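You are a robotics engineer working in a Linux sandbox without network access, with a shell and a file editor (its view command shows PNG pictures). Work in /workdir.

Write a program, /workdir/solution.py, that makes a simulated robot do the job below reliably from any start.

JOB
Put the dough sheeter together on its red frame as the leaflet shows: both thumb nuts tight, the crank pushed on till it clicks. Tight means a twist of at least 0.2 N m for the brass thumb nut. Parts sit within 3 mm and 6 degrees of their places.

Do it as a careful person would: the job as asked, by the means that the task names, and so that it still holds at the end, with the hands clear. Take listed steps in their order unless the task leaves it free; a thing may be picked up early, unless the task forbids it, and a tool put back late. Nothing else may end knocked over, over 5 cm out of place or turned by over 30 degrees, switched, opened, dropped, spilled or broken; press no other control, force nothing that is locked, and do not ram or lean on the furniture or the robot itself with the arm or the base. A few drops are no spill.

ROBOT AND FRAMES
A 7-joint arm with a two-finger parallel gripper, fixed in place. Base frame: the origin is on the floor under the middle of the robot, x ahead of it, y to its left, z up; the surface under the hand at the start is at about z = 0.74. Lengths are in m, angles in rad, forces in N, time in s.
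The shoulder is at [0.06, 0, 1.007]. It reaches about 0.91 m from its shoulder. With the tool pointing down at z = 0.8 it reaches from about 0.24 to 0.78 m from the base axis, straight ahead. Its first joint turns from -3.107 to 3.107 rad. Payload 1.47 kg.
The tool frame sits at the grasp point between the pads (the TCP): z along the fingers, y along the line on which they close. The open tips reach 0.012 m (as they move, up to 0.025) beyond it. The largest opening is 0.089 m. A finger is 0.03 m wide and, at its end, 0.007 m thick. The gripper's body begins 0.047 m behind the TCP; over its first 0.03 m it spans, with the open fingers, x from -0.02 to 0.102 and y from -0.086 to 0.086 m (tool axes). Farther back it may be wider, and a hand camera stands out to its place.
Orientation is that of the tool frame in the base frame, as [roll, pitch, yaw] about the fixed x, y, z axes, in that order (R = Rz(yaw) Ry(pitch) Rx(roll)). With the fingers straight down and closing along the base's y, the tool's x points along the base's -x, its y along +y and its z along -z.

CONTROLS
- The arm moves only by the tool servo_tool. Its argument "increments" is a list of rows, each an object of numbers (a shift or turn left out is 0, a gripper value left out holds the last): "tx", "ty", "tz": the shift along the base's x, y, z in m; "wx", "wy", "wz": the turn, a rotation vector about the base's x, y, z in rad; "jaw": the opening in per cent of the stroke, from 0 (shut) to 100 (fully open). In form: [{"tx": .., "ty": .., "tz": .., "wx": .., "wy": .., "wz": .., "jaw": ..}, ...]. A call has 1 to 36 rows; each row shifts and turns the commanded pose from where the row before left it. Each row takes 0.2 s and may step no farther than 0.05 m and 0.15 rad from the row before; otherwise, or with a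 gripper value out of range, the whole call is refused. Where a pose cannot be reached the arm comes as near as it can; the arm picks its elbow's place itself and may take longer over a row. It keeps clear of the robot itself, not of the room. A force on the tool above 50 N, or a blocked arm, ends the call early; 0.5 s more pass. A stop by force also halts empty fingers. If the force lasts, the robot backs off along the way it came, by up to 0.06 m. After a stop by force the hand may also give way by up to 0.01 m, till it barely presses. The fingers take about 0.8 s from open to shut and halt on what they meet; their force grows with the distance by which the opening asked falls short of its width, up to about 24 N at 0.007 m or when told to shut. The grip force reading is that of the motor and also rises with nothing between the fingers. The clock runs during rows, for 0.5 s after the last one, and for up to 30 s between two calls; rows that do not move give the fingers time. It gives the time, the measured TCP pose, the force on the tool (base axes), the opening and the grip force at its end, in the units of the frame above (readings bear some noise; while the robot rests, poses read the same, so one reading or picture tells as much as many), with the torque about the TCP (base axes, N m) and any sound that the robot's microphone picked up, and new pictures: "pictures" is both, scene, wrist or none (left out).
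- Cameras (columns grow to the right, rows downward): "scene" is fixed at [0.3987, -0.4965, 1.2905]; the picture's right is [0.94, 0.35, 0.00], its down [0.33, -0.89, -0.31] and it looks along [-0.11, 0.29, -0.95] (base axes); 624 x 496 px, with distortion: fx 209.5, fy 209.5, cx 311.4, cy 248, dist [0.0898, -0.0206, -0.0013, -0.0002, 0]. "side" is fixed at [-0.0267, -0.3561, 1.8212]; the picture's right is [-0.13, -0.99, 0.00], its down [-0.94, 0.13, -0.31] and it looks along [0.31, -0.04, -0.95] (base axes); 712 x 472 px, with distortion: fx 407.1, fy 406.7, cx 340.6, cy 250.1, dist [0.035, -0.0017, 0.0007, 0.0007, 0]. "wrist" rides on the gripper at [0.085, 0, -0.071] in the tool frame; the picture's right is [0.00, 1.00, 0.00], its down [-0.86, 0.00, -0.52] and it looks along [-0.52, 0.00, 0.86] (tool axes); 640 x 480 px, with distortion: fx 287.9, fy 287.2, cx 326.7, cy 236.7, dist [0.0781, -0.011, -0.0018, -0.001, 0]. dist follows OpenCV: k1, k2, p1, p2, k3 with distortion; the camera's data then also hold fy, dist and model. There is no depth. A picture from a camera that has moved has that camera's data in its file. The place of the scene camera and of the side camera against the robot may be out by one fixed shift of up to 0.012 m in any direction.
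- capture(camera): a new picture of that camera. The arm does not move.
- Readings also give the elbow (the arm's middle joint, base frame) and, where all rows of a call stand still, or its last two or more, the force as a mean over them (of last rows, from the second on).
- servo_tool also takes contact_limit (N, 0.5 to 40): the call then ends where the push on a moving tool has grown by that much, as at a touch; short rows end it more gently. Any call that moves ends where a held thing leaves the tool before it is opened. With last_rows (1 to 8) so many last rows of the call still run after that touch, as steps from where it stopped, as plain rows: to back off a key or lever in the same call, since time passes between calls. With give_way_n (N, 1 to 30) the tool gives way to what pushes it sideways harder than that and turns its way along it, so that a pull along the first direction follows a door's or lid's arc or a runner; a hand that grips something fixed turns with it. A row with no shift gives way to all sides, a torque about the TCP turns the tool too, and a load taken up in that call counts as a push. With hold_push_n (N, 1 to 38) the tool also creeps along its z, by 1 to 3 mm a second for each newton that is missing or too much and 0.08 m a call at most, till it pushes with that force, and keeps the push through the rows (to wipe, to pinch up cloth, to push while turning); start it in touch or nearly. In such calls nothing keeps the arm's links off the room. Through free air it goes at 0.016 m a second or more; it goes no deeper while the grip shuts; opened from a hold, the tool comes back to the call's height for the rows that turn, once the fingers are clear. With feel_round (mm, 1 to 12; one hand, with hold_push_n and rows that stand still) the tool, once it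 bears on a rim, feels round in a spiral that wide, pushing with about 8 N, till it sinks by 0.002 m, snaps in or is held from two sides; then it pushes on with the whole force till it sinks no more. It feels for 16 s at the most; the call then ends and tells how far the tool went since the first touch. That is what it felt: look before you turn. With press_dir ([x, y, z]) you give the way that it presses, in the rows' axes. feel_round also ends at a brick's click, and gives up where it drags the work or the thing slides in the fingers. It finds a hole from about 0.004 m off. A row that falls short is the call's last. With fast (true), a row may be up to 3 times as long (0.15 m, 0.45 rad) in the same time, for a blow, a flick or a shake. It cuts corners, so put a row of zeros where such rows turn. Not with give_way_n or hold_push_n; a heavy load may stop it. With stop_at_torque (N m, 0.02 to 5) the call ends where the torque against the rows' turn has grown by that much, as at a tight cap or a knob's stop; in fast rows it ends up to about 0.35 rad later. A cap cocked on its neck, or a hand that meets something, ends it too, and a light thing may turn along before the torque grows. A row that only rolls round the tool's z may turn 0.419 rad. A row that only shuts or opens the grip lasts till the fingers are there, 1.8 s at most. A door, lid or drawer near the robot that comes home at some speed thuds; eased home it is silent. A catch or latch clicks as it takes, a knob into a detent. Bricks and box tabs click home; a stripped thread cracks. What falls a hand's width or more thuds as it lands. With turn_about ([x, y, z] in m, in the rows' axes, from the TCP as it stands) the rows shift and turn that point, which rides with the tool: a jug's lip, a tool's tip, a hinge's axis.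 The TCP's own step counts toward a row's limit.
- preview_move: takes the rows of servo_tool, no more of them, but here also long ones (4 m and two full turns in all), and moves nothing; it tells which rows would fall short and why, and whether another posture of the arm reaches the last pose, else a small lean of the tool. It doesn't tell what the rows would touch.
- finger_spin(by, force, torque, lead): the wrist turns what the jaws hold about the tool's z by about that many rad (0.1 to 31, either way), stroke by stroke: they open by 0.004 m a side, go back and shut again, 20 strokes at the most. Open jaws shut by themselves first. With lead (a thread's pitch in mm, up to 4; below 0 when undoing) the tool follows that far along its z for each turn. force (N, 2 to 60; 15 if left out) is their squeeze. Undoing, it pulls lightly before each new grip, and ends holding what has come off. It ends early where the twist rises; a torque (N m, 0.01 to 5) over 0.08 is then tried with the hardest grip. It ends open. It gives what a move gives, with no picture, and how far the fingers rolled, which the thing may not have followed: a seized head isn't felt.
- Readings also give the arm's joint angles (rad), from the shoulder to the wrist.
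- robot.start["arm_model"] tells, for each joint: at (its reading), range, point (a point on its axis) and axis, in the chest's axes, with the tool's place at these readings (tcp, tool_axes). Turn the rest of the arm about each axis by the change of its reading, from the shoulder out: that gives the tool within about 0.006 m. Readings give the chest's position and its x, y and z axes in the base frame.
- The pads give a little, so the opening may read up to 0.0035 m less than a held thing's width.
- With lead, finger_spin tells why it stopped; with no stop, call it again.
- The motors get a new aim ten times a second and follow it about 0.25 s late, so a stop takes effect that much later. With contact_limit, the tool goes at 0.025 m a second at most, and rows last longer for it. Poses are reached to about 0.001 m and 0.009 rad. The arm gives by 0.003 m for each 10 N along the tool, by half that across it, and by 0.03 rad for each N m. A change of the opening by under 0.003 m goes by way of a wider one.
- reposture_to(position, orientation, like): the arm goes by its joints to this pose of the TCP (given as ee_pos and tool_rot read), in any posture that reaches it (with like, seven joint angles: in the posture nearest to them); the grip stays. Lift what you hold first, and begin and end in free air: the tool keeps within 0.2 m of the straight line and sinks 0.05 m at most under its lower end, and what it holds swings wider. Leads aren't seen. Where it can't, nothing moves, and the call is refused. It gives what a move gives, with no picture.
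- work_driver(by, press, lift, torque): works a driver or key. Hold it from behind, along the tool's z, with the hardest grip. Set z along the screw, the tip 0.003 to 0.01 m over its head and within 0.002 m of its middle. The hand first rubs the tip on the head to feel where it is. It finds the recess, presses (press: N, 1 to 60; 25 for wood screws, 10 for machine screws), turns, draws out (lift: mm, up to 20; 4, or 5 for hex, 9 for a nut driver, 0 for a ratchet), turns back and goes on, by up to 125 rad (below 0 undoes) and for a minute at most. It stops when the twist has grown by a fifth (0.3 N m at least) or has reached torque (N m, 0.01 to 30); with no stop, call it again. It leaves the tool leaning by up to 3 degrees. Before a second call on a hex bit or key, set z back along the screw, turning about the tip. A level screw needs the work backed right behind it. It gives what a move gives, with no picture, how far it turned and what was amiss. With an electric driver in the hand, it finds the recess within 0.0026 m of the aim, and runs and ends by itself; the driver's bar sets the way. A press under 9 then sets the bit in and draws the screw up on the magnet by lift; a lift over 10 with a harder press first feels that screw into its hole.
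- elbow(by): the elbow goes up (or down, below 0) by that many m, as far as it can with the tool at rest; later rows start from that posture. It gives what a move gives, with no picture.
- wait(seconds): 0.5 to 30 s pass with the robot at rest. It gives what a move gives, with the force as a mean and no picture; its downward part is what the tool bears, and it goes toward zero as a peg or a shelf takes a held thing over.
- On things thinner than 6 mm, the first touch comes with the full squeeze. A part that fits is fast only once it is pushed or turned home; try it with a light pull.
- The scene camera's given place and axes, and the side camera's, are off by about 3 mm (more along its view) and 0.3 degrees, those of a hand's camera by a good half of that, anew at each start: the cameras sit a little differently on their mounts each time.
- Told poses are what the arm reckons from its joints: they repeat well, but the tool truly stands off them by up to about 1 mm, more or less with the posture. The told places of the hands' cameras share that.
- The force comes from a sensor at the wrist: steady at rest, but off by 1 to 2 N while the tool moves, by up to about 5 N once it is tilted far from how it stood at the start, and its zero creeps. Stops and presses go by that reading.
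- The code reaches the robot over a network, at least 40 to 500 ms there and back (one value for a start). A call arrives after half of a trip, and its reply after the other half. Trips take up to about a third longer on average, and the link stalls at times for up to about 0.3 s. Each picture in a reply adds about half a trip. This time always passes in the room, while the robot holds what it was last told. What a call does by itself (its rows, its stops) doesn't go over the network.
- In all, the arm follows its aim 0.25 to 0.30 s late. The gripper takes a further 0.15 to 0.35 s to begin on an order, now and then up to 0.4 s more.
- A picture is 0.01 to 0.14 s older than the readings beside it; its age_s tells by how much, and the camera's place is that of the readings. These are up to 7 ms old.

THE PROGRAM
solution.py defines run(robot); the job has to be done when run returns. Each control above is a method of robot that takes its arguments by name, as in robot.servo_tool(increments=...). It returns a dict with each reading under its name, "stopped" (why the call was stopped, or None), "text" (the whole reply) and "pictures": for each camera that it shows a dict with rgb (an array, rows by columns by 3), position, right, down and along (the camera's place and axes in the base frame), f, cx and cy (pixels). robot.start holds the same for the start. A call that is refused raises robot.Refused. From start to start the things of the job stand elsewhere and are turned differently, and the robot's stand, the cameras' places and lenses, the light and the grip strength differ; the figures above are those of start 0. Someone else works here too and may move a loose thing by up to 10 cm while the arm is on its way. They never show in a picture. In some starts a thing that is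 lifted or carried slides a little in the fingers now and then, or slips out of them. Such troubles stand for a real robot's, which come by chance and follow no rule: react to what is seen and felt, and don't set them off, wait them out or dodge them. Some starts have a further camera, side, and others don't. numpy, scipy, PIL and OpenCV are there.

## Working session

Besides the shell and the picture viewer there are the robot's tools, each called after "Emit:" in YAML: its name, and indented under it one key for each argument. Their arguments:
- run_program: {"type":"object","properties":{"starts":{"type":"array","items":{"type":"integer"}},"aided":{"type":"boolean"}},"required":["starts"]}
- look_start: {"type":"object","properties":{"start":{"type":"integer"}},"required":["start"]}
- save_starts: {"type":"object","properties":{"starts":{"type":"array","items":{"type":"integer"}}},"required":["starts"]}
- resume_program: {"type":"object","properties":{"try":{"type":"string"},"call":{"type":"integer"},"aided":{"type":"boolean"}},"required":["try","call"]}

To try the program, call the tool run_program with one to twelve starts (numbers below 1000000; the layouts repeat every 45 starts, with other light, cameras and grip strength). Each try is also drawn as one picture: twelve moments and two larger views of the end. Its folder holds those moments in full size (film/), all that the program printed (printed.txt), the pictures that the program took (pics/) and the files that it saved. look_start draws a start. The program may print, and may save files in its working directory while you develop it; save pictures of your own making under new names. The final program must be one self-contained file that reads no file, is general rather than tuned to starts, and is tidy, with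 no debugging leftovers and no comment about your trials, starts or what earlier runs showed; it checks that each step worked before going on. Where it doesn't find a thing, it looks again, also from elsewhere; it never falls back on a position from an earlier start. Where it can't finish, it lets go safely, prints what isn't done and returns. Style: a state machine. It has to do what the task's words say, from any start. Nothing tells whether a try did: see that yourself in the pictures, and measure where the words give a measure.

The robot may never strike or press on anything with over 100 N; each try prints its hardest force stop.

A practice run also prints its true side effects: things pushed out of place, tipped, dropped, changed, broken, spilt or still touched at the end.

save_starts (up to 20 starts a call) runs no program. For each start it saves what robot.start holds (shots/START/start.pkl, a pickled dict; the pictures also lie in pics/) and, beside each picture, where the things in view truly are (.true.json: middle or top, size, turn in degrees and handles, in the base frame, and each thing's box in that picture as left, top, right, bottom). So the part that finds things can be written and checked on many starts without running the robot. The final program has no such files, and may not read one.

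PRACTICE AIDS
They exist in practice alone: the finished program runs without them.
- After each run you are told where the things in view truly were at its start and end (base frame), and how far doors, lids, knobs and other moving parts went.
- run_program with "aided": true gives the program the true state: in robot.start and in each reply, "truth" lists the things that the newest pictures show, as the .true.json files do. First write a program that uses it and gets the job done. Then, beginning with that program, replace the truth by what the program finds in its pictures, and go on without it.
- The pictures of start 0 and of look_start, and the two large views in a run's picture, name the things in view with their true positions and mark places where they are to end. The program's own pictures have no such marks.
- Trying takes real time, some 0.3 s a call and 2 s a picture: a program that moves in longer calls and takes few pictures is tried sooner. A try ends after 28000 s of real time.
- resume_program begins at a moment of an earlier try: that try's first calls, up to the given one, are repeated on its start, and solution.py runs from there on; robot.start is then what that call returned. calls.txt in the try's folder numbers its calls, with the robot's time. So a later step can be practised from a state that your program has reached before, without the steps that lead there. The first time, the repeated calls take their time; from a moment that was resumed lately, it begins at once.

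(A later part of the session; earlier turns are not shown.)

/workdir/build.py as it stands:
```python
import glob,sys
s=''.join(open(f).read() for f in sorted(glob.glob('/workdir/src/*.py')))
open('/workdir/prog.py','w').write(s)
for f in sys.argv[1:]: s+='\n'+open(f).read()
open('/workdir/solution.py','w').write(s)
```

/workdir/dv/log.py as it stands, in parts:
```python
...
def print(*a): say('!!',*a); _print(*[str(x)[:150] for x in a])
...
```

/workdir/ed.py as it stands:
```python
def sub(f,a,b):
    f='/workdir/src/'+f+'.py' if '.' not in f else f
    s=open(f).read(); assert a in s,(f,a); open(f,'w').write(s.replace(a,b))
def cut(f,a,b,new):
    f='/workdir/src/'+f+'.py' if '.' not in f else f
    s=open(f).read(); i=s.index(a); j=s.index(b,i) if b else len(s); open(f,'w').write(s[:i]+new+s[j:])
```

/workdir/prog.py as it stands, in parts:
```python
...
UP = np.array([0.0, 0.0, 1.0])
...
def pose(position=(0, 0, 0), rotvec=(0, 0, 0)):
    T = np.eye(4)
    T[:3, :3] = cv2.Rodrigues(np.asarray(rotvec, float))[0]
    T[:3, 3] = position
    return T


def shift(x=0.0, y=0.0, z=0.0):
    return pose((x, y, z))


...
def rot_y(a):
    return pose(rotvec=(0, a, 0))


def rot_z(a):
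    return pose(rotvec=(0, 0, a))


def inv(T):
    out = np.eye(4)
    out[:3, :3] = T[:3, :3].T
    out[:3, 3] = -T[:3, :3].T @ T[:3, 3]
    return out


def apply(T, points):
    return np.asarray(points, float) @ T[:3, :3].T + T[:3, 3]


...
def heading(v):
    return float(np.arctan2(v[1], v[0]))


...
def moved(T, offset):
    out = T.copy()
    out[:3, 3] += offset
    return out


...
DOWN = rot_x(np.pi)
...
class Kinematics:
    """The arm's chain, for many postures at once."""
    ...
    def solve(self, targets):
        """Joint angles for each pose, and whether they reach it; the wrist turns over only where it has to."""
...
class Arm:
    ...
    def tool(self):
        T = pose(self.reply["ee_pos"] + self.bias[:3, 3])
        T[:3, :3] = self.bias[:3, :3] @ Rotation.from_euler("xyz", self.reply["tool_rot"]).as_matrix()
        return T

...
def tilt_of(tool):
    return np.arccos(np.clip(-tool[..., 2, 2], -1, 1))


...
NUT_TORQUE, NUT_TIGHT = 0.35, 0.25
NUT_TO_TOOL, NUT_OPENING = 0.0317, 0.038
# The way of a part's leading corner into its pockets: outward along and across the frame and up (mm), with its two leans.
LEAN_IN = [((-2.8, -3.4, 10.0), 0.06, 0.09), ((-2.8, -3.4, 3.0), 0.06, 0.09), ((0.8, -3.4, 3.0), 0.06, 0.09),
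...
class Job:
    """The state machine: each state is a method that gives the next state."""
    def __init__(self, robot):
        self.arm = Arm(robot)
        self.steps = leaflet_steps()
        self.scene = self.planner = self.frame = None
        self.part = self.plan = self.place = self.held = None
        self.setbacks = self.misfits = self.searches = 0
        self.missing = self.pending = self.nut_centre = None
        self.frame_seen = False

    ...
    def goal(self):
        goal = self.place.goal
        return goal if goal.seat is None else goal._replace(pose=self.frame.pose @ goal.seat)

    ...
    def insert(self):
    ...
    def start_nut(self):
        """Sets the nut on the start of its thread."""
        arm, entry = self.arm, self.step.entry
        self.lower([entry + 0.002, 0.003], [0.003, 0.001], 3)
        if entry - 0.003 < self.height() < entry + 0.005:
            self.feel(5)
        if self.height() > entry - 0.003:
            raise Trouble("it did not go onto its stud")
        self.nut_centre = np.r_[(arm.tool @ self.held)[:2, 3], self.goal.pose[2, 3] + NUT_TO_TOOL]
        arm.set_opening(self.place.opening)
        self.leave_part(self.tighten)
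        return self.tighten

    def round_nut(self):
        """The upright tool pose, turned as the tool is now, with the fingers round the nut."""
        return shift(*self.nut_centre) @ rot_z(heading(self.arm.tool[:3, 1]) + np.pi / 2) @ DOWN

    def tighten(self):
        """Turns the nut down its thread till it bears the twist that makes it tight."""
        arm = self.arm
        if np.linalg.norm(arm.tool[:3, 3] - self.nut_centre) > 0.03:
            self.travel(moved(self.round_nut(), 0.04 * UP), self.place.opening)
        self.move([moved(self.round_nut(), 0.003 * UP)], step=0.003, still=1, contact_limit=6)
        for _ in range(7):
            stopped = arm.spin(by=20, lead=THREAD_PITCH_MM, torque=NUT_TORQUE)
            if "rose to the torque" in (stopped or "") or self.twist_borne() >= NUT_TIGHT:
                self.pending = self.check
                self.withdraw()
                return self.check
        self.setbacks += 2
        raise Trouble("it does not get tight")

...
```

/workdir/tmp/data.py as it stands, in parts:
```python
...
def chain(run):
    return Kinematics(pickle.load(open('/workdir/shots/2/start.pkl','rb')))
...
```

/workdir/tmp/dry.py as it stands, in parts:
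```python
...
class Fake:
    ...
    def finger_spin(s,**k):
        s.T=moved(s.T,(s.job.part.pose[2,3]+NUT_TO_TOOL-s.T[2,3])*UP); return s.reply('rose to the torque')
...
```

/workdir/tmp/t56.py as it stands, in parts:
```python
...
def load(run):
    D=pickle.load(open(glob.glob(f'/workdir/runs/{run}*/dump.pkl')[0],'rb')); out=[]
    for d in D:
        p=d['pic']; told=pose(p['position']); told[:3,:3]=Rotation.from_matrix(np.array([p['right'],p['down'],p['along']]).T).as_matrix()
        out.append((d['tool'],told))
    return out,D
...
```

Emit:
run_program:
  starts: [20,21,22,23,24,25]

```text
start 20: the program ran to its end; ended at 1240 s after 309 calls; force stops 0; side effects: none; picture: runs/043_start20/film.png
truly, at the start (base frame, m): sheeter frame middle [0.492, 0.13, 0.81], turned 94.0 degrees; crumb tray middle [0.358, -0.204, 0.749], turned -56.0 degrees; long drive roller middle [0.578, 0.398, 0.763], turned 7.0 degrees; short roller middle [0.649, 0.418, 0.763], turned 7.0 degrees; white bearing block middle [0.617, -0.086, 0.75], turned -170.0 degrees; white bearing block middle [0.521, -0.266, 0.75], turned -115.0 degrees; blue gap block middle [0.576, -0.277, 0.756], turned -54.0 degrees; feed table middle [0.346, 0.162, 0.781], turned 96.0 degrees; white bearing block middle [0.397, -0.078, 0.75], turned 46.0 degrees; white bearing block middle [0.436, -0.31, 0.75], turned -67.0 degrees; blue gap block middle [0.432, -0.401, 0.756], turned -167.0 degrees; feed table middle [0.413, 0.375, 0.781], turned -39.0 degrees; top bridge middle [0.594, -0.188, 0.755], turned 179.0 degrees; brass thumb nut middle [0.754, -0.197, 0.748], turned -89.0 degrees; brass thumb nut middle [0.36, -0.012, 0.748], turned 128.0 degrees; crank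 middle [0.661, -0.019, 0.771], turned -4.0 degrees
truly, at the end (base frame, m): sheeter frame middle [0.492, 0.13, 0.81], turned 94.0 degrees; crumb tray middle [0.493, 0.131, 0.761], turned 94.0 degrees; long drive roller middle [0.491, 0.14, 0.804], turned -176.0 degrees; short roller middle [0.492, 0.129, 0.835], turned 4.0 degrees; white bearing block middle [0.498, 0.05, 0.794], turned -86.0 degrees; white bearing block middle [0.498, 0.05, 0.845], turned -86.0 degrees; blue gap block middle [0.487, 0.21, 0.82], turned -86.0 degrees; feed table middle [0.543, 0.134, 0.793], turned 94.0 degrees; white bearing block middle [0.487, 0.21, 0.794], turned 94.0 degrees; white bearing block middle [0.487, 0.209, 0.845], turned -86.0 degrees; blue gap block middle [0.498, 0.05, 0.82], turned -86.0 degrees; feed table middle [0.443, 0.127, 0.793], turned -86.0 degrees; top bridge middle [0.493, 0.13, 0.871], turned -86.0 degrees; brass thumb nut middle [0.475, 0.049, 0.872], turned 24.0 degrees; brass thumb nut middle [0.51, 0.211, 0.872], turned 142.0 degrees; crank middle [0.483, 0.259, 0.783], turned 2.0 degrees
feed table, grasp: stopped in row 7: the held thing left the tool; the commanded pose is now the measured one
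the sheeter is put together

start 21: the program ran to its end; ended at 1598 s after 396 calls; force stops 0; side effects: none; picture: runs/043_start21/film.png
truly, at the start (base frame, m): sheeter frame middle [0.593, -0.052, 0.81], turned -85.0 degrees; crumb tray middle [0.431, -0.241, 0.749], turned 75.0 degrees; long drive roller middle [0.59, 0.228, 0.763], turned -2.0 degrees; short roller middle [0.662, 0.237, 0.763], turned -2.0 degrees; white bearing block middle [0.596, -0.262, 0.75], turned -175.0 degrees; white bearing block middle [0.389, -0.337, 0.75], turned -89.0 degrees; blue gap block middle [0.583, -0.487, 0.756], turned 82.0 degrees; feed table middle [0.405, 0.081, 0.781], turned 51.0 degrees; white bearing block middle [0.37, -0.029, 0.75], turned -125.0 degrees; white bearing block middle [0.451, -0.413, 0.75], turned -74.0 degrees; blue gap block middle [0.506, -0.444, 0.756], turned -18.0 degrees; feed table middle [0.473, 0.257, 0.781], turned 72.0 degrees; top bridge middle [0.741, -0.404, 0.755], turned 180.0 degrees; brass thumb nut middle [0.495, -0.517, 0.748], turned 0.0 degrees; brass thumb nut middle [0.431, -0.534, 0.748], turned 25.0 degrees; crank middle [0.365, -0.526, 0.771], turned 67.0 degrees
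truly, at the end (base frame, m): sheeter frame middle [0.593, -0.052, 0.81], turned -85.0 degrees; crumb tray middle [0.594, -0.052, 0.761], turned 95.0 degrees; long drive roller middle [0.595, -0.062, 0.804], turned -175.0 degrees; short roller middle [0.594, -0.052, 0.835], turned -174.0 degrees; white bearing block middle [0.601, -0.132, 0.794], turned -85.0 degrees; white bearing block middle [0.586, 0.028, 0.845], turned -85.0 degrees; blue gap block middle [0.601, -0.132, 0.82], turned 95.0 degrees; feed table middle [0.544, -0.056, 0.793], turned 95.0 degrees; white bearing block middle [0.586, 0.028, 0.794], turned -85.0 degrees; white bearing block middle [0.601, -0.132, 0.845], turned -85.0 degrees; blue gap block middle [0.586, 0.028, 0.82], turned 95.0 degrees; feed table middle [0.643, -0.047, 0.793], turned 96.0 degrees; top bridge middle [0.594, -0.053, 0.871], turned 95.0 degrees; brass thumb nut middle [0.578, -0.134, 0.872], turned -2.0 degrees; brass thumb nut middle [0.609, 0.03, 0.872], turned 60.0 degrees; crank middle [0.605, -0.181, 0.783], turned -179.0 degrees
white block, grasp: the fingers did not close on the part
white block, approach: it is not where it was
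white block, carry: it left the fingers
white block, carry: stopped in row 21: the held thing left the tool; the commanded pose is now the measured one
crank, set_down: it did not reach the table
crank, approach: it lies otherwise than it seemed
the sheeter is put together

start 22: the program ran to its end; ended at 1134 s after 317 calls; force stops 0; side effects: none; picture: runs/043_start22/film.png
truly, at the start (base frame, m): sheeter frame middle [0.508, 0.0, 0.81], turned -90.0 degrees; crumb tray middle [0.312, -0.303, 0.749], turned 178.0 degrees; long drive roller middle [0.5, 0.257, 0.763], turned -9.0 degrees; short roller middle [0.573, 0.257, 0.763], turned -9.0 degrees; white bearing block middle [0.517, -0.193, 0.75], turned -139.0 degrees; white bearing block middle [0.487, -0.367, 0.75], turned -91.0 degrees; blue gap block middle [0.292, -0.025, 0.756], turned -1.0 degrees; feed table middle [0.305, 0.149, 0.781], turned 109.0 degrees; white bearing block middle [0.339, -0.024, 0.75], turned 160.0 degrees; white bearing block middle [0.342, -0.38, 0.75], turned -67.0 degrees; blue gap block middle [0.457, -0.302, 0.756], turned -14.0 degrees; feed table middle [0.495, 0.455, 0.781], turned 72.0 degrees; top bridge middle [0.617, -0.32, 0.755], turned -33.0 degrees; brass thumb nut middle [0.425, -0.487, 0.748], turned 59.0 degrees; brass thumb nut middle [0.514, -0.518, 0.748], turned 99.0 degrees; crank middle [0.394, -0.216, 0.771], turned -37.0 degrees
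truly, at the end (base frame, m): sheeter frame middle [0.508, 0.0, 0.81], turned -90.0 degrees; crumb tray middle [0.509, 0.001, 0.761], turned -90.0 degrees; long drive roller middle [0.508, -0.01, 0.804], turned -180.0 degrees; short roller middle [0.508, 0.001, 0.835], turned 0.0 degrees; white bearing block middle [0.508, -0.08, 0.794], turned -90.0 degrees; white bearing block middle [0.508, -0.08, 0.845], turned -90.0 degrees; blue gap block middle [0.508, 0.081, 0.82], turned 90.0 degrees; feed table middle [0.458, 0.0, 0.793], turned 90.0 degrees; white bearing block middle [0.508, 0.081, 0.794], turned -90.0 degrees; white bearing block middle [0.508, 0.081, 0.845], turned -90.0 degrees; blue gap block middle [0.508, -0.08, 0.82], turned 90.0 degrees; feed table middle [0.559, -0.001, 0.793], turned 90.0 degrees; top bridge middle [0.508, 0.001, 0.871], turned -90.0 degrees; brass thumb nut middle [0.531, 0.08, 0.872], turned 73.0 degrees; brass thumb nut middle [0.485, -0.08, 0.872], turned 123.0 degrees; crank middle [0.509, -0.129, 0.783], turned 159.0 degrees
crank, carry: it left the fingers
the sheeter is put together

start 23: the program ran to its end; ended at 1189 s after 291 calls; force stops 0; side effects: none; picture: runs/043_start23/film.png
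truly, at the start (base frame, m): sheeter frame middle [0.596, 0.079, 0.81], turned -97.0 degrees; crumb tray middle [0.322, -0.035, 0.749], turned 92.0 degrees; long drive roller middle [0.559, 0.328, 0.763], turned -8.0 degrees; short roller middle [0.632, 0.328, 0.763], turned -8.0 degrees; white bearing block middle [0.407, -0.063, 0.75], turned -12.0 degrees; white bearing block middle [0.446, -0.144, 0.75], turned -95.0 degrees; blue gap block middle [0.51, -0.193, 0.756], turned -55.0 degrees; feed table middle [0.411, 0.216, 0.781], turned 125.0 degrees; white bearing block middle [0.617, -0.145, 0.75], turned 15.0 degrees; white bearing block middle [0.559, -0.322, 0.75], turned -66.0 degrees; blue gap block middle [0.364, -0.306, 0.756], turned 34.0 degrees; feed table middle [0.392, 0.4, 0.781], turned -66.0 degrees; top bridge middle [0.77, -0.251, 0.755], turned -172.0 degrees; brass thumb nut middle [0.471, -0.092, 0.748], turned -67.0 degrees; brass thumb nut middle [0.447, -0.207, 0.748], turned -4.0 degrees; crank middle [0.438, 0.038, 0.771], turned -108.0 degrees
truly, at the end (base frame, m): sheeter frame middle [0.596, 0.079, 0.81], turned -97.0 degrees; crumb tray middle [0.597, 0.079, 0.761], turned -97.0 degrees; long drive roller middle [0.595, 0.069, 0.804], turned -7.0 degrees; short roller middle [0.596, 0.077, 0.835], turned -7.0 degrees; white bearing block middle [0.607, 0.159, 0.794], turned -97.0 degrees; white bearing block middle [0.586, -0.001, 0.845], turned -97.0 degrees; blue gap block middle [0.606, 0.159, 0.82], turned -97.0 degrees; feed table middle [0.547, 0.085, 0.793], turned 82.0 degrees; white bearing block middle [0.586, 0.0, 0.794], turned 83.0 degrees; white bearing block middle [0.606, 0.159, 0.845], turned -97.0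 degrees; blue gap block middle [0.586, -0.001, 0.82], turned 83.0 degrees; feed table middle [0.645, 0.072, 0.793], turned -97.0 degrees; top bridge middle [0.596, 0.079, 0.871], turned -97.0 degrees; brass thumb nut middle [0.563, 0.002, 0.872], turned -59.0 degrees; brass thumb nut middle [0.629, 0.155, 0.872], turned 18.0 degrees; crank middle [0.58, -0.049, 0.783], turned 172.0 degrees
the sheeter is put together

start 24: the program ran to its end; ended at 1807 s after 389 calls; force stops 0; side effects: none; picture: runs/043_start24/film.png
truly, at the start (base frame, m): sheeter frame middle [0.443, 0.516, 0.81], turned 36.0 degrees; crumb tray middle [0.703, 0.017, 0.749], turned 128.0 degrees; long drive roller middle [0.223, 0.687, 0.763], turned 16.0 degrees; short roller middle [0.289, 0.718, 0.763], turned 16.0 degrees; white bearing block middle [0.48, 0.314, 0.75], turned -51.0 degrees; white bearing block middle [0.543, 0.297, 0.75], turned -55.0 degrees; blue gap block middle [0.602, 0.261, 0.756], turned -34.0 degrees; feed table middle [0.22, 0.435, 0.781], turned -170.0 degrees; white bearing block middle [0.538, 0.405, 0.75], turned 153.0 degrees; white bearing block middle [0.714, 0.242, 0.75], turned -30.0 degrees; blue gap block middle [0.435, 0.189, 0.756], turned 14.0 degrees; feed table middle [0.138, 0.619, 0.781], turned -45.0 degrees; top bridge middle [0.69, 0.388, 0.755], turned -56.0 degrees; brass thumb nut middle [0.527, 0.113, 0.748], turned 89.0 degrees; brass thumb nut middle [0.683, 0.194, 0.748], turned -117.0 degrees; crank middle [0.745, 0.162, 0.771], turned 161.0 degrees
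truly, at the end (base frame, m): sheeter frame middle [0.443, 0.516, 0.81], turned 36.0 degrees; crumb tray middle [0.443, 0.517, 0.761], turned -144.0 degrees; long drive roller middle [0.434, 0.51, 0.804], turned -54.0 degrees; short roller middle [0.443, 0.518, 0.835], turned -54.0 degrees; white bearing block middle [0.508, 0.564, 0.794], turned -144.0 degrees; white bearing block middle [0.378, 0.469, 0.845], turned 36.0 degrees; blue gap block middle [0.379, 0.47, 0.82], turned 36.0 degrees; feed table middle [0.413, 0.557, 0.793], turned -144.0 degrees; white bearing block middle [0.379, 0.469, 0.794], turned 36.0 degrees; white bearing block middle [0.508, 0.564, 0.845], turned -144.0 degrees; blue gap block middle [0.508, 0.564, 0.82], turned -144.0 degrees; feed table middle [0.472, 0.476, 0.793], turned 36.0 degrees; top bridge middle [0.443, 0.517, 0.871], turned -144.0 degrees; brass thumb nut middle [0.521, 0.545, 0.872], turned -20.0 degrees; brass thumb nut middle [0.365, 0.488, 0.872], turned -34.0 degrees; crank middle [0.745, 0.162, 0.771], turned 161.0 degrees
thumb nut, tighten: the arm fell short
thumb nut, tighten: the arm fell short
thumb nut, tighten: the arm fell short
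thumb nut, tighten: the arm fell short
thumb nut, tighten: the arm fell short
thumb nut, tighten: the arm fell short
thumb nut, tighten: the arm fell short
thumb nut, tighten: the arm fell short
thumb nut, tighten: the arm fell short
thumb nut, tighten: the arm fell short
not done: 1 x thumb nut, 1 x crank

start 25: the program ran to its end; ended at 1174 s after 297 calls; force stops 0; side effects: none; picture: runs/043_start25/film.png
truly, at the start (base frame, m): sheeter frame middle [0.638, 0.137, 0.81], turned 93.0 degrees; crumb tray middle [0.44, -0.227, 0.749], turned -91.0 degrees; long drive roller middle [0.554, 0.431, 0.763], turned -11.0 degrees; short roller middle [0.627, 0.428, 0.763], turned -11.0 degrees; white bearing block middle [0.496, 0.082, 0.75], turned -130.0 degrees; white bearing block middle [0.524, -0.163, 0.75], turned -94.0 degrees; blue gap block middle [0.459, -0.031, 0.756], turned -29.0 degrees; feed table middle [0.432, 0.368, 0.781], turned 12.0 degrees; white bearing block middle [0.461, 0.211, 0.75], turned -88.0 degrees; white bearing block middle [0.465, -0.095, 0.75], turned -99.0 degrees; blue gap block middle [0.588, -0.163, 0.756], turned 114.0 degrees; feed table middle [0.449, 0.563, 0.781], turned 78.0 degrees; top bridge middle [0.736, -0.169, 0.755], turned -147.0 degrees; brass thumb nut middle [0.543, -0.096, 0.748], turned 164.0 degrees; brass thumb nut middle [0.521, -0.311, 0.748], turned -134.0 degrees; crank middle [0.421, 0.091, 0.771], turned -33.0 degrees
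truly, at the end (base frame, m): sheeter frame middle [0.638, 0.137, 0.81], turned 93.0 degrees; crumb tray middle [0.638, 0.138, 0.761], turned 93.0 degrees; long drive roller middle [0.639, 0.128, 0.804], turned -177.0 degrees; short roller middle [0.637, 0.138, 0.835], turned 3.0 degrees; white bearing block middle [0.642, 0.058, 0.794], turned -87.0 degrees; white bearing block middle [0.634, 0.218, 0.845], turned -87.0 degrees; blue gap block middle [0.634, 0.218, 0.82], turned -87.0 degrees; feed table middle [0.588, 0.136, 0.793], turned -87.0 degrees; white bearing block middle [0.634, 0.218, 0.794], turned -87.0 degrees; white bearing block middle [0.642, 0.058, 0.845], turned -87.0 degrees; blue gap block middle [0.642, 0.057, 0.82], turned 93.0 degrees; feed table middle [0.688, 0.14, 0.793], turned 93.0 degrees; top bridge middle [0.637, 0.138, 0.871], turned -87.0 degrees; brass thumb nut middle [0.656, 0.219, 0.872], turned -131.0 degrees; brass thumb nut middle [0.619, 0.056, 0.872], turned -132.0 degrees; crank middle [0.645, 0.009, 0.783], turned 4.0 degrees
the sheeter is put together
```

```bash
cd /workdir; ls runs/043_start24; wc runs/043_start24/calls.txt; grep -n "spin" runs/043_start24/calls.txt | cut -c1-300; sed -n 255,345p runs/043_start24/calls.txt | cut -c1-260
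```

```text
calls.txt
film
film.png
pics
printed.txt
solution.py
 389 1556 8952 runs/043_start24/calls.txt
254:254 804.3 s finger_spin
260:260 880.8 s finger_spin
266:266 960.9 s finger_spin
282:282 1002.0 s finger_spin
288:288 1078.7 s finger_spin
294:294 1151.2 s finger_spin
299:299 1184.9 s finger_spin
304:304 1253.4 s finger_spin
310:310 1268.6 s finger_spin
316:316 1277.5 s finger_spin
322:322 1291.9 s finger_spin
327:327 1362.7 s finger_spin
333:333 1437.5 s finger_spin
339:339 1517.9 s finger_spin
345:345 1574.7 s finger_spin
351:351 1590.6 s finger_spin
356:356 1652.6 s finger_spin
361:361 1660.8 s finger_spin
367:367 1715.6 s finger_spin
373:373 1727.5 s finger_spin
379:379 1789.6 s finger_spin
385:385 1800.6 s finger_spin
255 805.4 s servo_tool
256 810.4 s servo_tool
257 812.1 s servo_tool
258 816.2 s servo_tool
259 817.7 s servo_tool
260 880.8 s finger_spin
261 882.5 s servo_tool
262 887.5 s servo_tool
263 889.0 s servo_tool
264 893.1 s servo_tool
265 894.6 s servo_tool
266 960.9 s finger_spin
267 963.0 s servo_tool
268 964.0 s servo_tool
269 965.1 s servo_tool
270 973.3 s servo_tool
271 974.8 s servo_tool
272 976.7 s servo_tool
273 978.8 s servo_tool
274 980.5 s servo_tool
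275 982.8 s servo_tool
276 987.9 s servo_tool
277 990.9 s servo_tool
278 993.1 s servo_tool
279 996.6 s servo_tool
280 998.0 s servo_tool
281 1000.2 s servo_tool
282 1002.0 s finger_spin
283 1003.6 s servo_tool
284 1005.4 s servo_tool
285 1007.1 s servo_tool
286 1011.2 s servo_tool
287 1013.5 s servo_tool
288 1078.7 s finger_spin
289 1079.8 s servo_tool
290 1081.7 s servo_tool
291 1083.1 s servo_tool
292 1087.2 s servo_tool
293 1089.1 s servo_tool
294 1151.2 s finger_spin
295 1152.3 s servo_tool
296 1156.2 s servo_tool
297 1157.5 s servo_tool
298 1159.2 s servo_tool
299 1184.9 s finger_spin
300 1186.4 s servo_tool
301 1190.1 s servo_tool
302 1191.4 s servo_tool
303 1193.5 s servo_tool
304 1253.4 s finger_spin
305 1254.5 s servo_tool
306 1258.2 s servo_tool
307 1260.0 s servo_tool
308 1264.1 s servo_tool
309 1265.9 s servo_tool
310 1268.6 s finger_spin
311 1270.2 s servo_tool
312 1271.3 s servo_tool
313 1272.9 s servo_tool
314 1274.2 s servo_tool
315 1275.7 s servo_tool
316 1277.5 s finger_spin
317 1279.7 s servo_tool
318 1282.4 s servo_tool
319 1283.9 s servo_tool
320 1288.0 s servo_tool
321 1289.9 s servo_tool
322 1291.9 s finger_spin
323 1293.5 s servo_tool
324 1294.6 s servo_tool
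325 1295.9 s servo_tool
326 1297.8 s servo_tool
327 1362.7 s finger_spin
328 1364.5 s servo_tool
329 1367.2 s servo_tool
330 1368.9 s servo_tool
331 1373.0 s servo_tool
332 1375.3 s servo_tool
333 1437.5 s finger_spin
334 1439.2 s servo_tool
335 1440.8 s servo_tool
336 1442.5 s servo_tool
337 1446.5 s servo_tool
338 1448.0 s servo_tool
339 1517.9 s finger_spin
340 1519.8 s servo_tool
341 1523.4 s servo_tool
342 1525.1 s servo_tool
343 1530.4 s servo_tool
344 1531.9 s servo_tool
345 1574.7 s finger_spin
```

View /workdir/runs/043_start24/film.png

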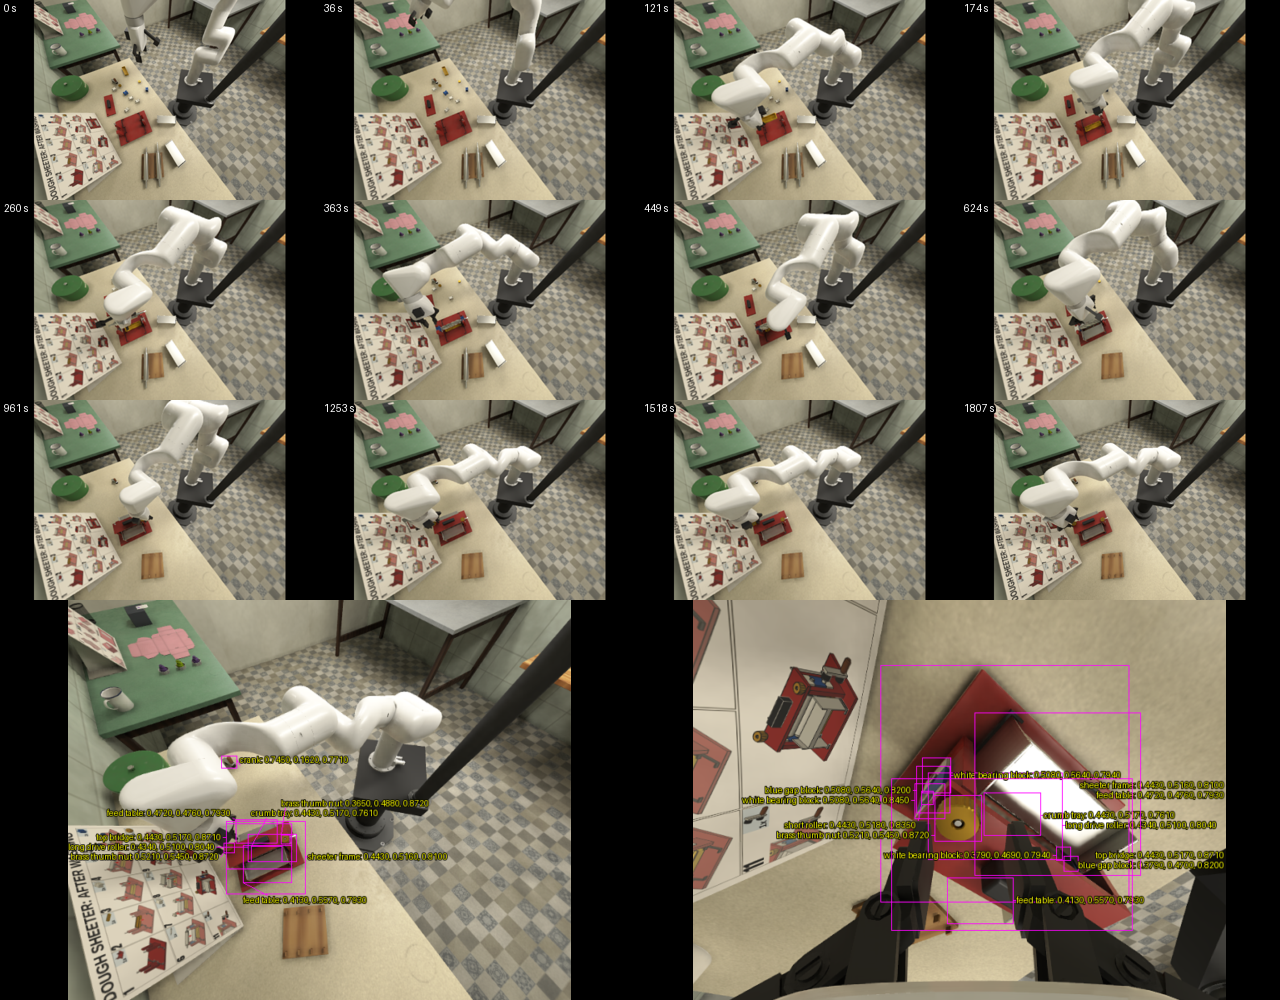

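```bash
cd /workdir; python3 build.py; cat > tmp/reach24.py <<'E'
import sys,pickle; sys.path.insert(0,'/workdir')
from prog import *
np.set_printoptions(precision=3,suppress=True,linewidth=200)
st=pickle.load(open('/workdir/shots/0/start.pkl','rb')); ch=Kinematics(st)
print(st['arm_model']['range']); print(ch.points, ch.axes, ch.zero)
ch.limits[3]=(0.0,3.13)
for d in (0.68,0.70,0.71,0.715,0.72,0.725,0.73,0.74,0.76):
    out=[]
    for tilt in (0,0.03,0.06,0.1,0.15):
        T=shift(*ch.shoulder[:2])@shift(d,0,0.896)@rot_y(-tilt)@DOWN
        q,ok=ch.solve([T]); out.append((round(q[0,3],2),bool(ok[0])))
    print(d,out)
import json,glob
for s in range(20):
    tr=json.load(open(glob.glob(f'/workdir/shots/{s}/pics/*scene*.true.json')[0]))
    tr=tr if isinstance(tr,list) else tr.get('things',tr)
    for t in tr:
        if 'frame' in t['name']:
            c=np.array(t['centre']); y=np.radians(t['yaw']); R=rot_z(y)
            print(s,c,t['yaw'],[round(float(np.linalg.norm((c+apply(R,p)-ch.shoulder)[:2])),3) for p in ([.08,-.023,0],[-.08,.023,0])])
E
OMP_NUM_THREADS=1 python3 tmp/reach24.py
cat > dv/t44.py <<'E'
def run(robot):
    def show(n,r): print(n, r['text'].replace('\n',' | ')[:900],file=L,flush=True)
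    L=open('log.txt','w')
    show('start',robot.start)
    show('spin',robot.finger_spin(by=3,lead=1.0,torque=0.35))
E
cp dv/t44.py solution.py
```

```text
[[-3.05433, 3.05433], [-2.02458, 2.05949], [-3.05433, 3.05433], [-0.05236, 3.15905], [-3.05433, 3.05433], [-1.65806, 3.10669], [-3.05433, 3.05433]]
[[ 0.06   0.     1.007]
 [ 0.06   0.     1.007]
 [ 0.043  0.008  1.3  ]
 [ 0.09  -0.013  1.303]
 [ 0.406 -0.157  1.25 ]
 [ 0.406 -0.157  1.25 ]
 [ 0.475 -0.189  1.153]] [[ 0.     0.     1.   ]
 [ 0.431  0.902  0.   ]
 [-0.059  0.028  0.998]
 [ 0.415  0.91  -0.001]
 [ 0.847 -0.386 -0.365]
 [ 0.415  0.91   0.   ]
 [-0.     0.    -1.   ]] [-0.446 -0.065  0.018  2.01   0.001  1.198  2.712]
0.68 [(np.float64(1.01), True), (np.float64(1.09), True), (np.float64(1.15), True), (np.float64(1.23), True), (np.float64(1.33), True)]
0.7 [(np.float64(0.76), True), (np.float64(0.87), True), (np.float64(0.97), True), (np.float64(1.07), True), (np.float64(1.18), True)]
0.71 [(np.float64(0.51), True), (np.float64(0.72), True), (np.float64(0.84), True), (np.float64(0.97), True), (np.float64(1.1), True)]
0.715 [(np.float64(0.47), False), (np.float64(0.6), True), (np.float64(0.77), True), (np.float64(0.91), True), (np.float64(1.05), True)]
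0.72 [(np.float64(0.18), False), (np.float64(0.4), False), (np.float64(0.68), True), (np.float64(0.85), True), (np.float64(1.0), True)]
0.725 [(np.float64(0.1), False), (np.float64(0.29), False), (np.float64(0.54), True), (np.float64(0.78), True), (np.float64(0.95), True)]
0.73 [(np.float64(0.1), False), (np.float64(0.12), False), (np.float64(0.45), False), (np.float64(0.69), True), (np.float64(0.89), True)]
0.74 [(np.float64(0.1), False), (np.float64(0.1), False), (np.float64(0.09), False), (np.float64(0.44), False), (np.float64(0.74), True)]
0.76 [(np.float64(0.1), False), (np.float64(0.1), False), (np.float64(0.1), False), (np.float64(0.1), False), (np.float64(0.14), False)]
0 [ 0.467 -0.375  0.81 ] -147.0 [0.516, 0.6]
1 [ 0.558 -0.05   0.81 ] -90.0 [0.492, 0.522]
2 [ 0.487 -0.024  0.81 ] -84.0 [0.426, 0.445]
3 [0.586 0.013 0.81 ] 21.0 [0.609, 0.443]Traceback (most recent call last):
  File "/workdir/tmp/reach24.py", line 15, in <module>
    tr=json.load(open(glob.glob(f'/workdir/shots/{s}/pics/*scene*.true.json')[0]))
                      ~~~~~~~~~~~~~~~~~~~~~~~~~~~~~~~~~~~~~~~~~~~~~~~~~~~~~~~^^^
IndexError: list index out of range
```

```bash
cd /workdir; python3 - <<'E'
from ed import *
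sub('h_job','''NUT_TO_TOOL, NUT_OPENING = 0.0317, 0.038
''','''NUT_GRIP_HEIGHT, NUT_TO_TOOL, NUT_OPENING = 0.0115, 0.0202, 0.038
''')
sub('h_job','''        self.nut_centre = np.r_[(arm.tool @ self.held)[:2, 3], self.goal.pose[2, 3] + NUT_TO_TOOL]
''','''        self.nut_axes = self.within_reach(np.r_[(arm.tool @ self.held)[:2, 3], self.goal.pose[2, 3] + NUT_GRIP_HEIGHT])
''')
sub('h_job','''    def round_nut(self):
        """The upright tool pose, turned as the tool is now, with the fingers round the nut."""
        return shift(*self.nut_centre) @ rot_z(heading(self.arm.tool[:3, 1]) + np.pi / 2) @ DOWN
''','''    def within_reach(self, point):
        """Axes at the point that lean toward the robot only as far as the arm needs to work along them."""
        bearing = rot_z(heading(point - self.arm.chain.shoulder))
        leaning = [shift(*point) @ bearing @ rot_y(-lean) for lean in np.arange(0, 0.3, 0.02)]
        reached = self.arm.chain.solve([axes @ shift(z=NUT_TO_TOOL + 0.02) @ DOWN for axes in leaning])[1]
        return leaning[int(np.argmax(reached))] @ inv(bearing)

    def round_nut(self):
        """The tool pose, turned as the tool is now, with the fingers round the nut."""
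        return self.nut_axes @ shift(z=NUT_TO_TOOL) @ rot_z(heading(self.arm.tool[:3, 1]) + np.pi / 2) @ DOWN
''')
sub('h_job','''        if np.linalg.norm(arm.tool[:3, 3] - self.nut_centre) > 0.03:
''','''        if np.linalg.norm((arm.tool - self.round_nut())[:3, 3]) > 0.03:
''')
sub('h_job','self.missing = self.pending = self.nut_centre = None','self.missing = self.pending = self.nut_axes = None')
E
grep -n nut_centre src/*.py dv/*.py tmp/dry.py; python3 build.py dv/log.py; cat > tmp/r2.py <<'E'
import sys,pickle; sys.path.insert(0,'/workdir')
from prog import *
st=pickle.load(open('/workdir/shots/0/start.pkl','rb'))
class R: start=st
j=Job(R)
for d in (0.3,0.35,0.5,0.68,0.69,0.70,0.714,0.725,0.74,0.76):
    p=np.r_[j.arm.chain.shoulder[:2]+d*np.array([np.cos(.8),np.sin(.8)]),0.74+.1238+.0115]
    j.nut_axes=j.within_reach(p); T=j.round_nut(); print(d,round(float(tilt_of(T)),3),j.arm.chain.solve([T,moved(T,0.04*UP)])[0][:,3].round(2),T[:3,3].round(4), round(heading(T[:3,1]),3), round(heading(j.arm.tool[:3,1]),3))
E
OMP_NUM_THREADS=1 python3 tmp/r2.py
```

```text
0.3 0.0 [2.73 2.65] [0.269  0.2152 0.8955] 1.572 1.572
0.35 0.0 [2.57 2.5 ] [0.3038 0.2511 0.8955] 1.572 1.572
0.5 0.0 [2.04 1.98] [0.4084 0.3587 0.8955] 1.572 1.572
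0.68 0.0 [1.01 0.9 ] [0.5338 0.4878 0.8955] 1.572 1.572
0.69 0.0 [0.9  0.76] [0.5407 0.495  0.8955] 1.572 1.572
0.7 0.02 [0.84 0.72] [0.5474 0.5019 0.8955] 1.572 1.572
0.714 0.06 [0.81 0.72] [0.5566 0.5113 0.8955] 1.573 1.572
0.725 0.1 [0.81 0.72] [0.5637 0.5187 0.8954] 1.575 1.572
0.74 0.16 [0.83 0.72] [0.5733 0.5286 0.8952] 1.579 1.572
0.76 0.22 [0.77 0.72] [0.5864 0.5421 0.895 ] 1.585 1.572
```

Emit:
run_program:
  starts: [24,69]

```text
start 24: the program ran to its end; ended at 1525 s after 327 calls; force stops 0; side effects: none; picture: runs/044_start24/film.png
truly, at the start (base frame, m): sheeter frame middle [0.443, 0.516, 0.81], turned 36.0 degrees; crumb tray middle [0.703, 0.017, 0.749], turned 128.0 degrees; long drive roller middle [0.223, 0.687, 0.763], turned 16.0 degrees; short roller middle [0.289, 0.718, 0.763], turned 16.0 degrees; white bearing block middle [0.48, 0.314, 0.75], turned -51.0 degrees; white bearing block middle [0.543, 0.297, 0.75], turned -55.0 degrees; blue gap block middle [0.602, 0.261, 0.756], turned -34.0 degrees; feed table middle [0.22, 0.435, 0.781], turned -170.0 degrees; white bearing block middle [0.538, 0.405, 0.75], turned 153.0 degrees; white bearing block middle [0.714, 0.242, 0.75], turned -30.0 degrees; blue gap block middle [0.435, 0.189, 0.756], turned 14.0 degrees; feed table middle [0.138, 0.619, 0.781], turned -45.0 degrees; top bridge middle [0.69, 0.388, 0.755], turned -56.0 degrees; brass thumb nut middle [0.527, 0.113, 0.748], turned 89.0 degrees; brass thumb nut middle [0.683, 0.194, 0.748], turned -117.0 degrees; crank middle [0.745, 0.162, 0.771], turned 161.0 degrees
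truly, at the end (base frame, m): sheeter frame middle [0.443, 0.516, 0.81], turned 36.0 degrees; crumb tray middle [0.443, 0.518, 0.761], turned -144.0 degrees; long drive roller middle [0.434, 0.51, 0.804], turned -54.0 degrees; short roller middle [0.442, 0.517, 0.835], turned -54.0 degrees; white bearing block middle [0.508, 0.564, 0.794], turned -144.0 degrees; white bearing block middle [0.378, 0.47, 0.845], turned 36.0 degrees; blue gap block middle [0.378, 0.469, 0.82], turned 36.0 degrees; feed table middle [0.413, 0.558, 0.793], turned -144.0 degrees; white bearing block middle [0.379, 0.469, 0.794], turned 36.0 degrees; white bearing block middle [0.508, 0.564, 0.845], turned -144.0 degrees; blue gap block middle [0.507, 0.564, 0.82], turned -144.0 degrees; feed table middle [0.473, 0.476, 0.793], turned 36.0 degrees; top bridge middle [0.444, 0.517, 0.871], turned -144.0 degrees; brass thumb nut middle [0.521, 0.545, 0.872], turned -29.0 degrees; brass thumb nut middle [0.365, 0.488, 0.872], turned -83.0 degrees; crank middle [0.745, 0.162, 0.771], turned 161.0 degrees
thumb nut, tighten: it does not get tight
thumb nut, tighten: no clear way for the hand
thumb nut, tighten: no clear way for the hand
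thumb nut, tighten: no clear way for the hand
thumb nut, tighten: no clear way for the hand
thumb nut, tighten: no clear way for the hand
left: [('thumb nut', 1), ('crank', 1)]

start 69: the program ran to its end; ended at 1216 s after 330 calls; force stops 0; side effects: none; picture: runs/044_start69/film.png
truly, at the start (base frame, m): sheeter frame middle [0.443, 0.516, 0.81], turned 36.0 degrees; crumb tray middle [0.703, 0.017, 0.749], turned 128.0 degrees; long drive roller middle [0.223, 0.687, 0.763], turned 16.0 degrees; short roller middle [0.289, 0.718, 0.763], turned 16.0 degrees; white bearing block middle [0.48, 0.314, 0.75], turned -51.0 degrees; white bearing block middle [0.543, 0.297, 0.75], turned -55.0 degrees; blue gap block middle [0.602, 0.261, 0.756], turned -34.0 degrees; feed table middle [0.22, 0.435, 0.781], turned -170.0 degrees; white bearing block middle [0.538, 0.405, 0.75], turned 153.0 degrees; white bearing block middle [0.714, 0.242, 0.75], turned -30.0 degrees; blue gap block middle [0.435, 0.189, 0.756], turned 14.0 degrees; feed table middle [0.138, 0.619, 0.781], turned -45.0 degrees; top bridge middle [0.69, 0.388, 0.755], turned -56.0 degrees; brass thumb nut middle [0.527, 0.113, 0.748], turned 89.0 degrees; brass thumb nut middle [0.683, 0.194, 0.748], turned -117.0 degrees; crank middle [0.745, 0.161, 0.771], turned 161.0 degrees
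truly, at the end (base frame, m): sheeter frame middle [0.443, 0.516, 0.81], turned 36.0 degrees; crumb tray middle [0.444, 0.517, 0.761], turned -144.0 degrees; long drive roller middle [0.434, 0.51, 0.804], turned -54.0 degrees; short roller middle [0.443, 0.517, 0.835], turned -54.0 degrees; white bearing block middle [0.508, 0.564, 0.794], turned -143.0 degrees; white bearing block middle [0.378, 0.47, 0.845], turned 36.0 degrees; blue gap block middle [0.378, 0.47, 0.82], turned 36.0 degrees; feed table middle [0.413, 0.557, 0.793], turned -144.0 degrees; white bearing block middle [0.379, 0.469, 0.794], turned 36.0 degrees; white bearing block middle [0.508, 0.563, 0.845], turned -144.0 degrees; blue gap block middle [0.508, 0.564, 0.82], turned -144.0 degrees; feed table middle [0.472, 0.477, 0.793], turned 36.0 degrees; top bridge middle [0.443, 0.515, 0.871], turned 36.0 degrees; brass thumb nut middle [0.521, 0.545, 0.872], turned -17.0 degrees; brass thumb nut middle [0.365, 0.488, 0.872], turned -55.0 degrees; crank middle [0.745, 0.161, 0.771], turned 161.0 degrees
top bridge, approach: it is not where it was
crank, approach: no clear way for the hand
crank, approach: no clear way for the hand
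crank, approach: no clear way for the hand
crank, approach: no clear way for the hand
crank, approach: no clear way for the hand
crank, approach: no clear way for the hand
crank, approach: no clear way for the hand
crank, approach: no clear way for the hand
left: [('crank', 1)]
```

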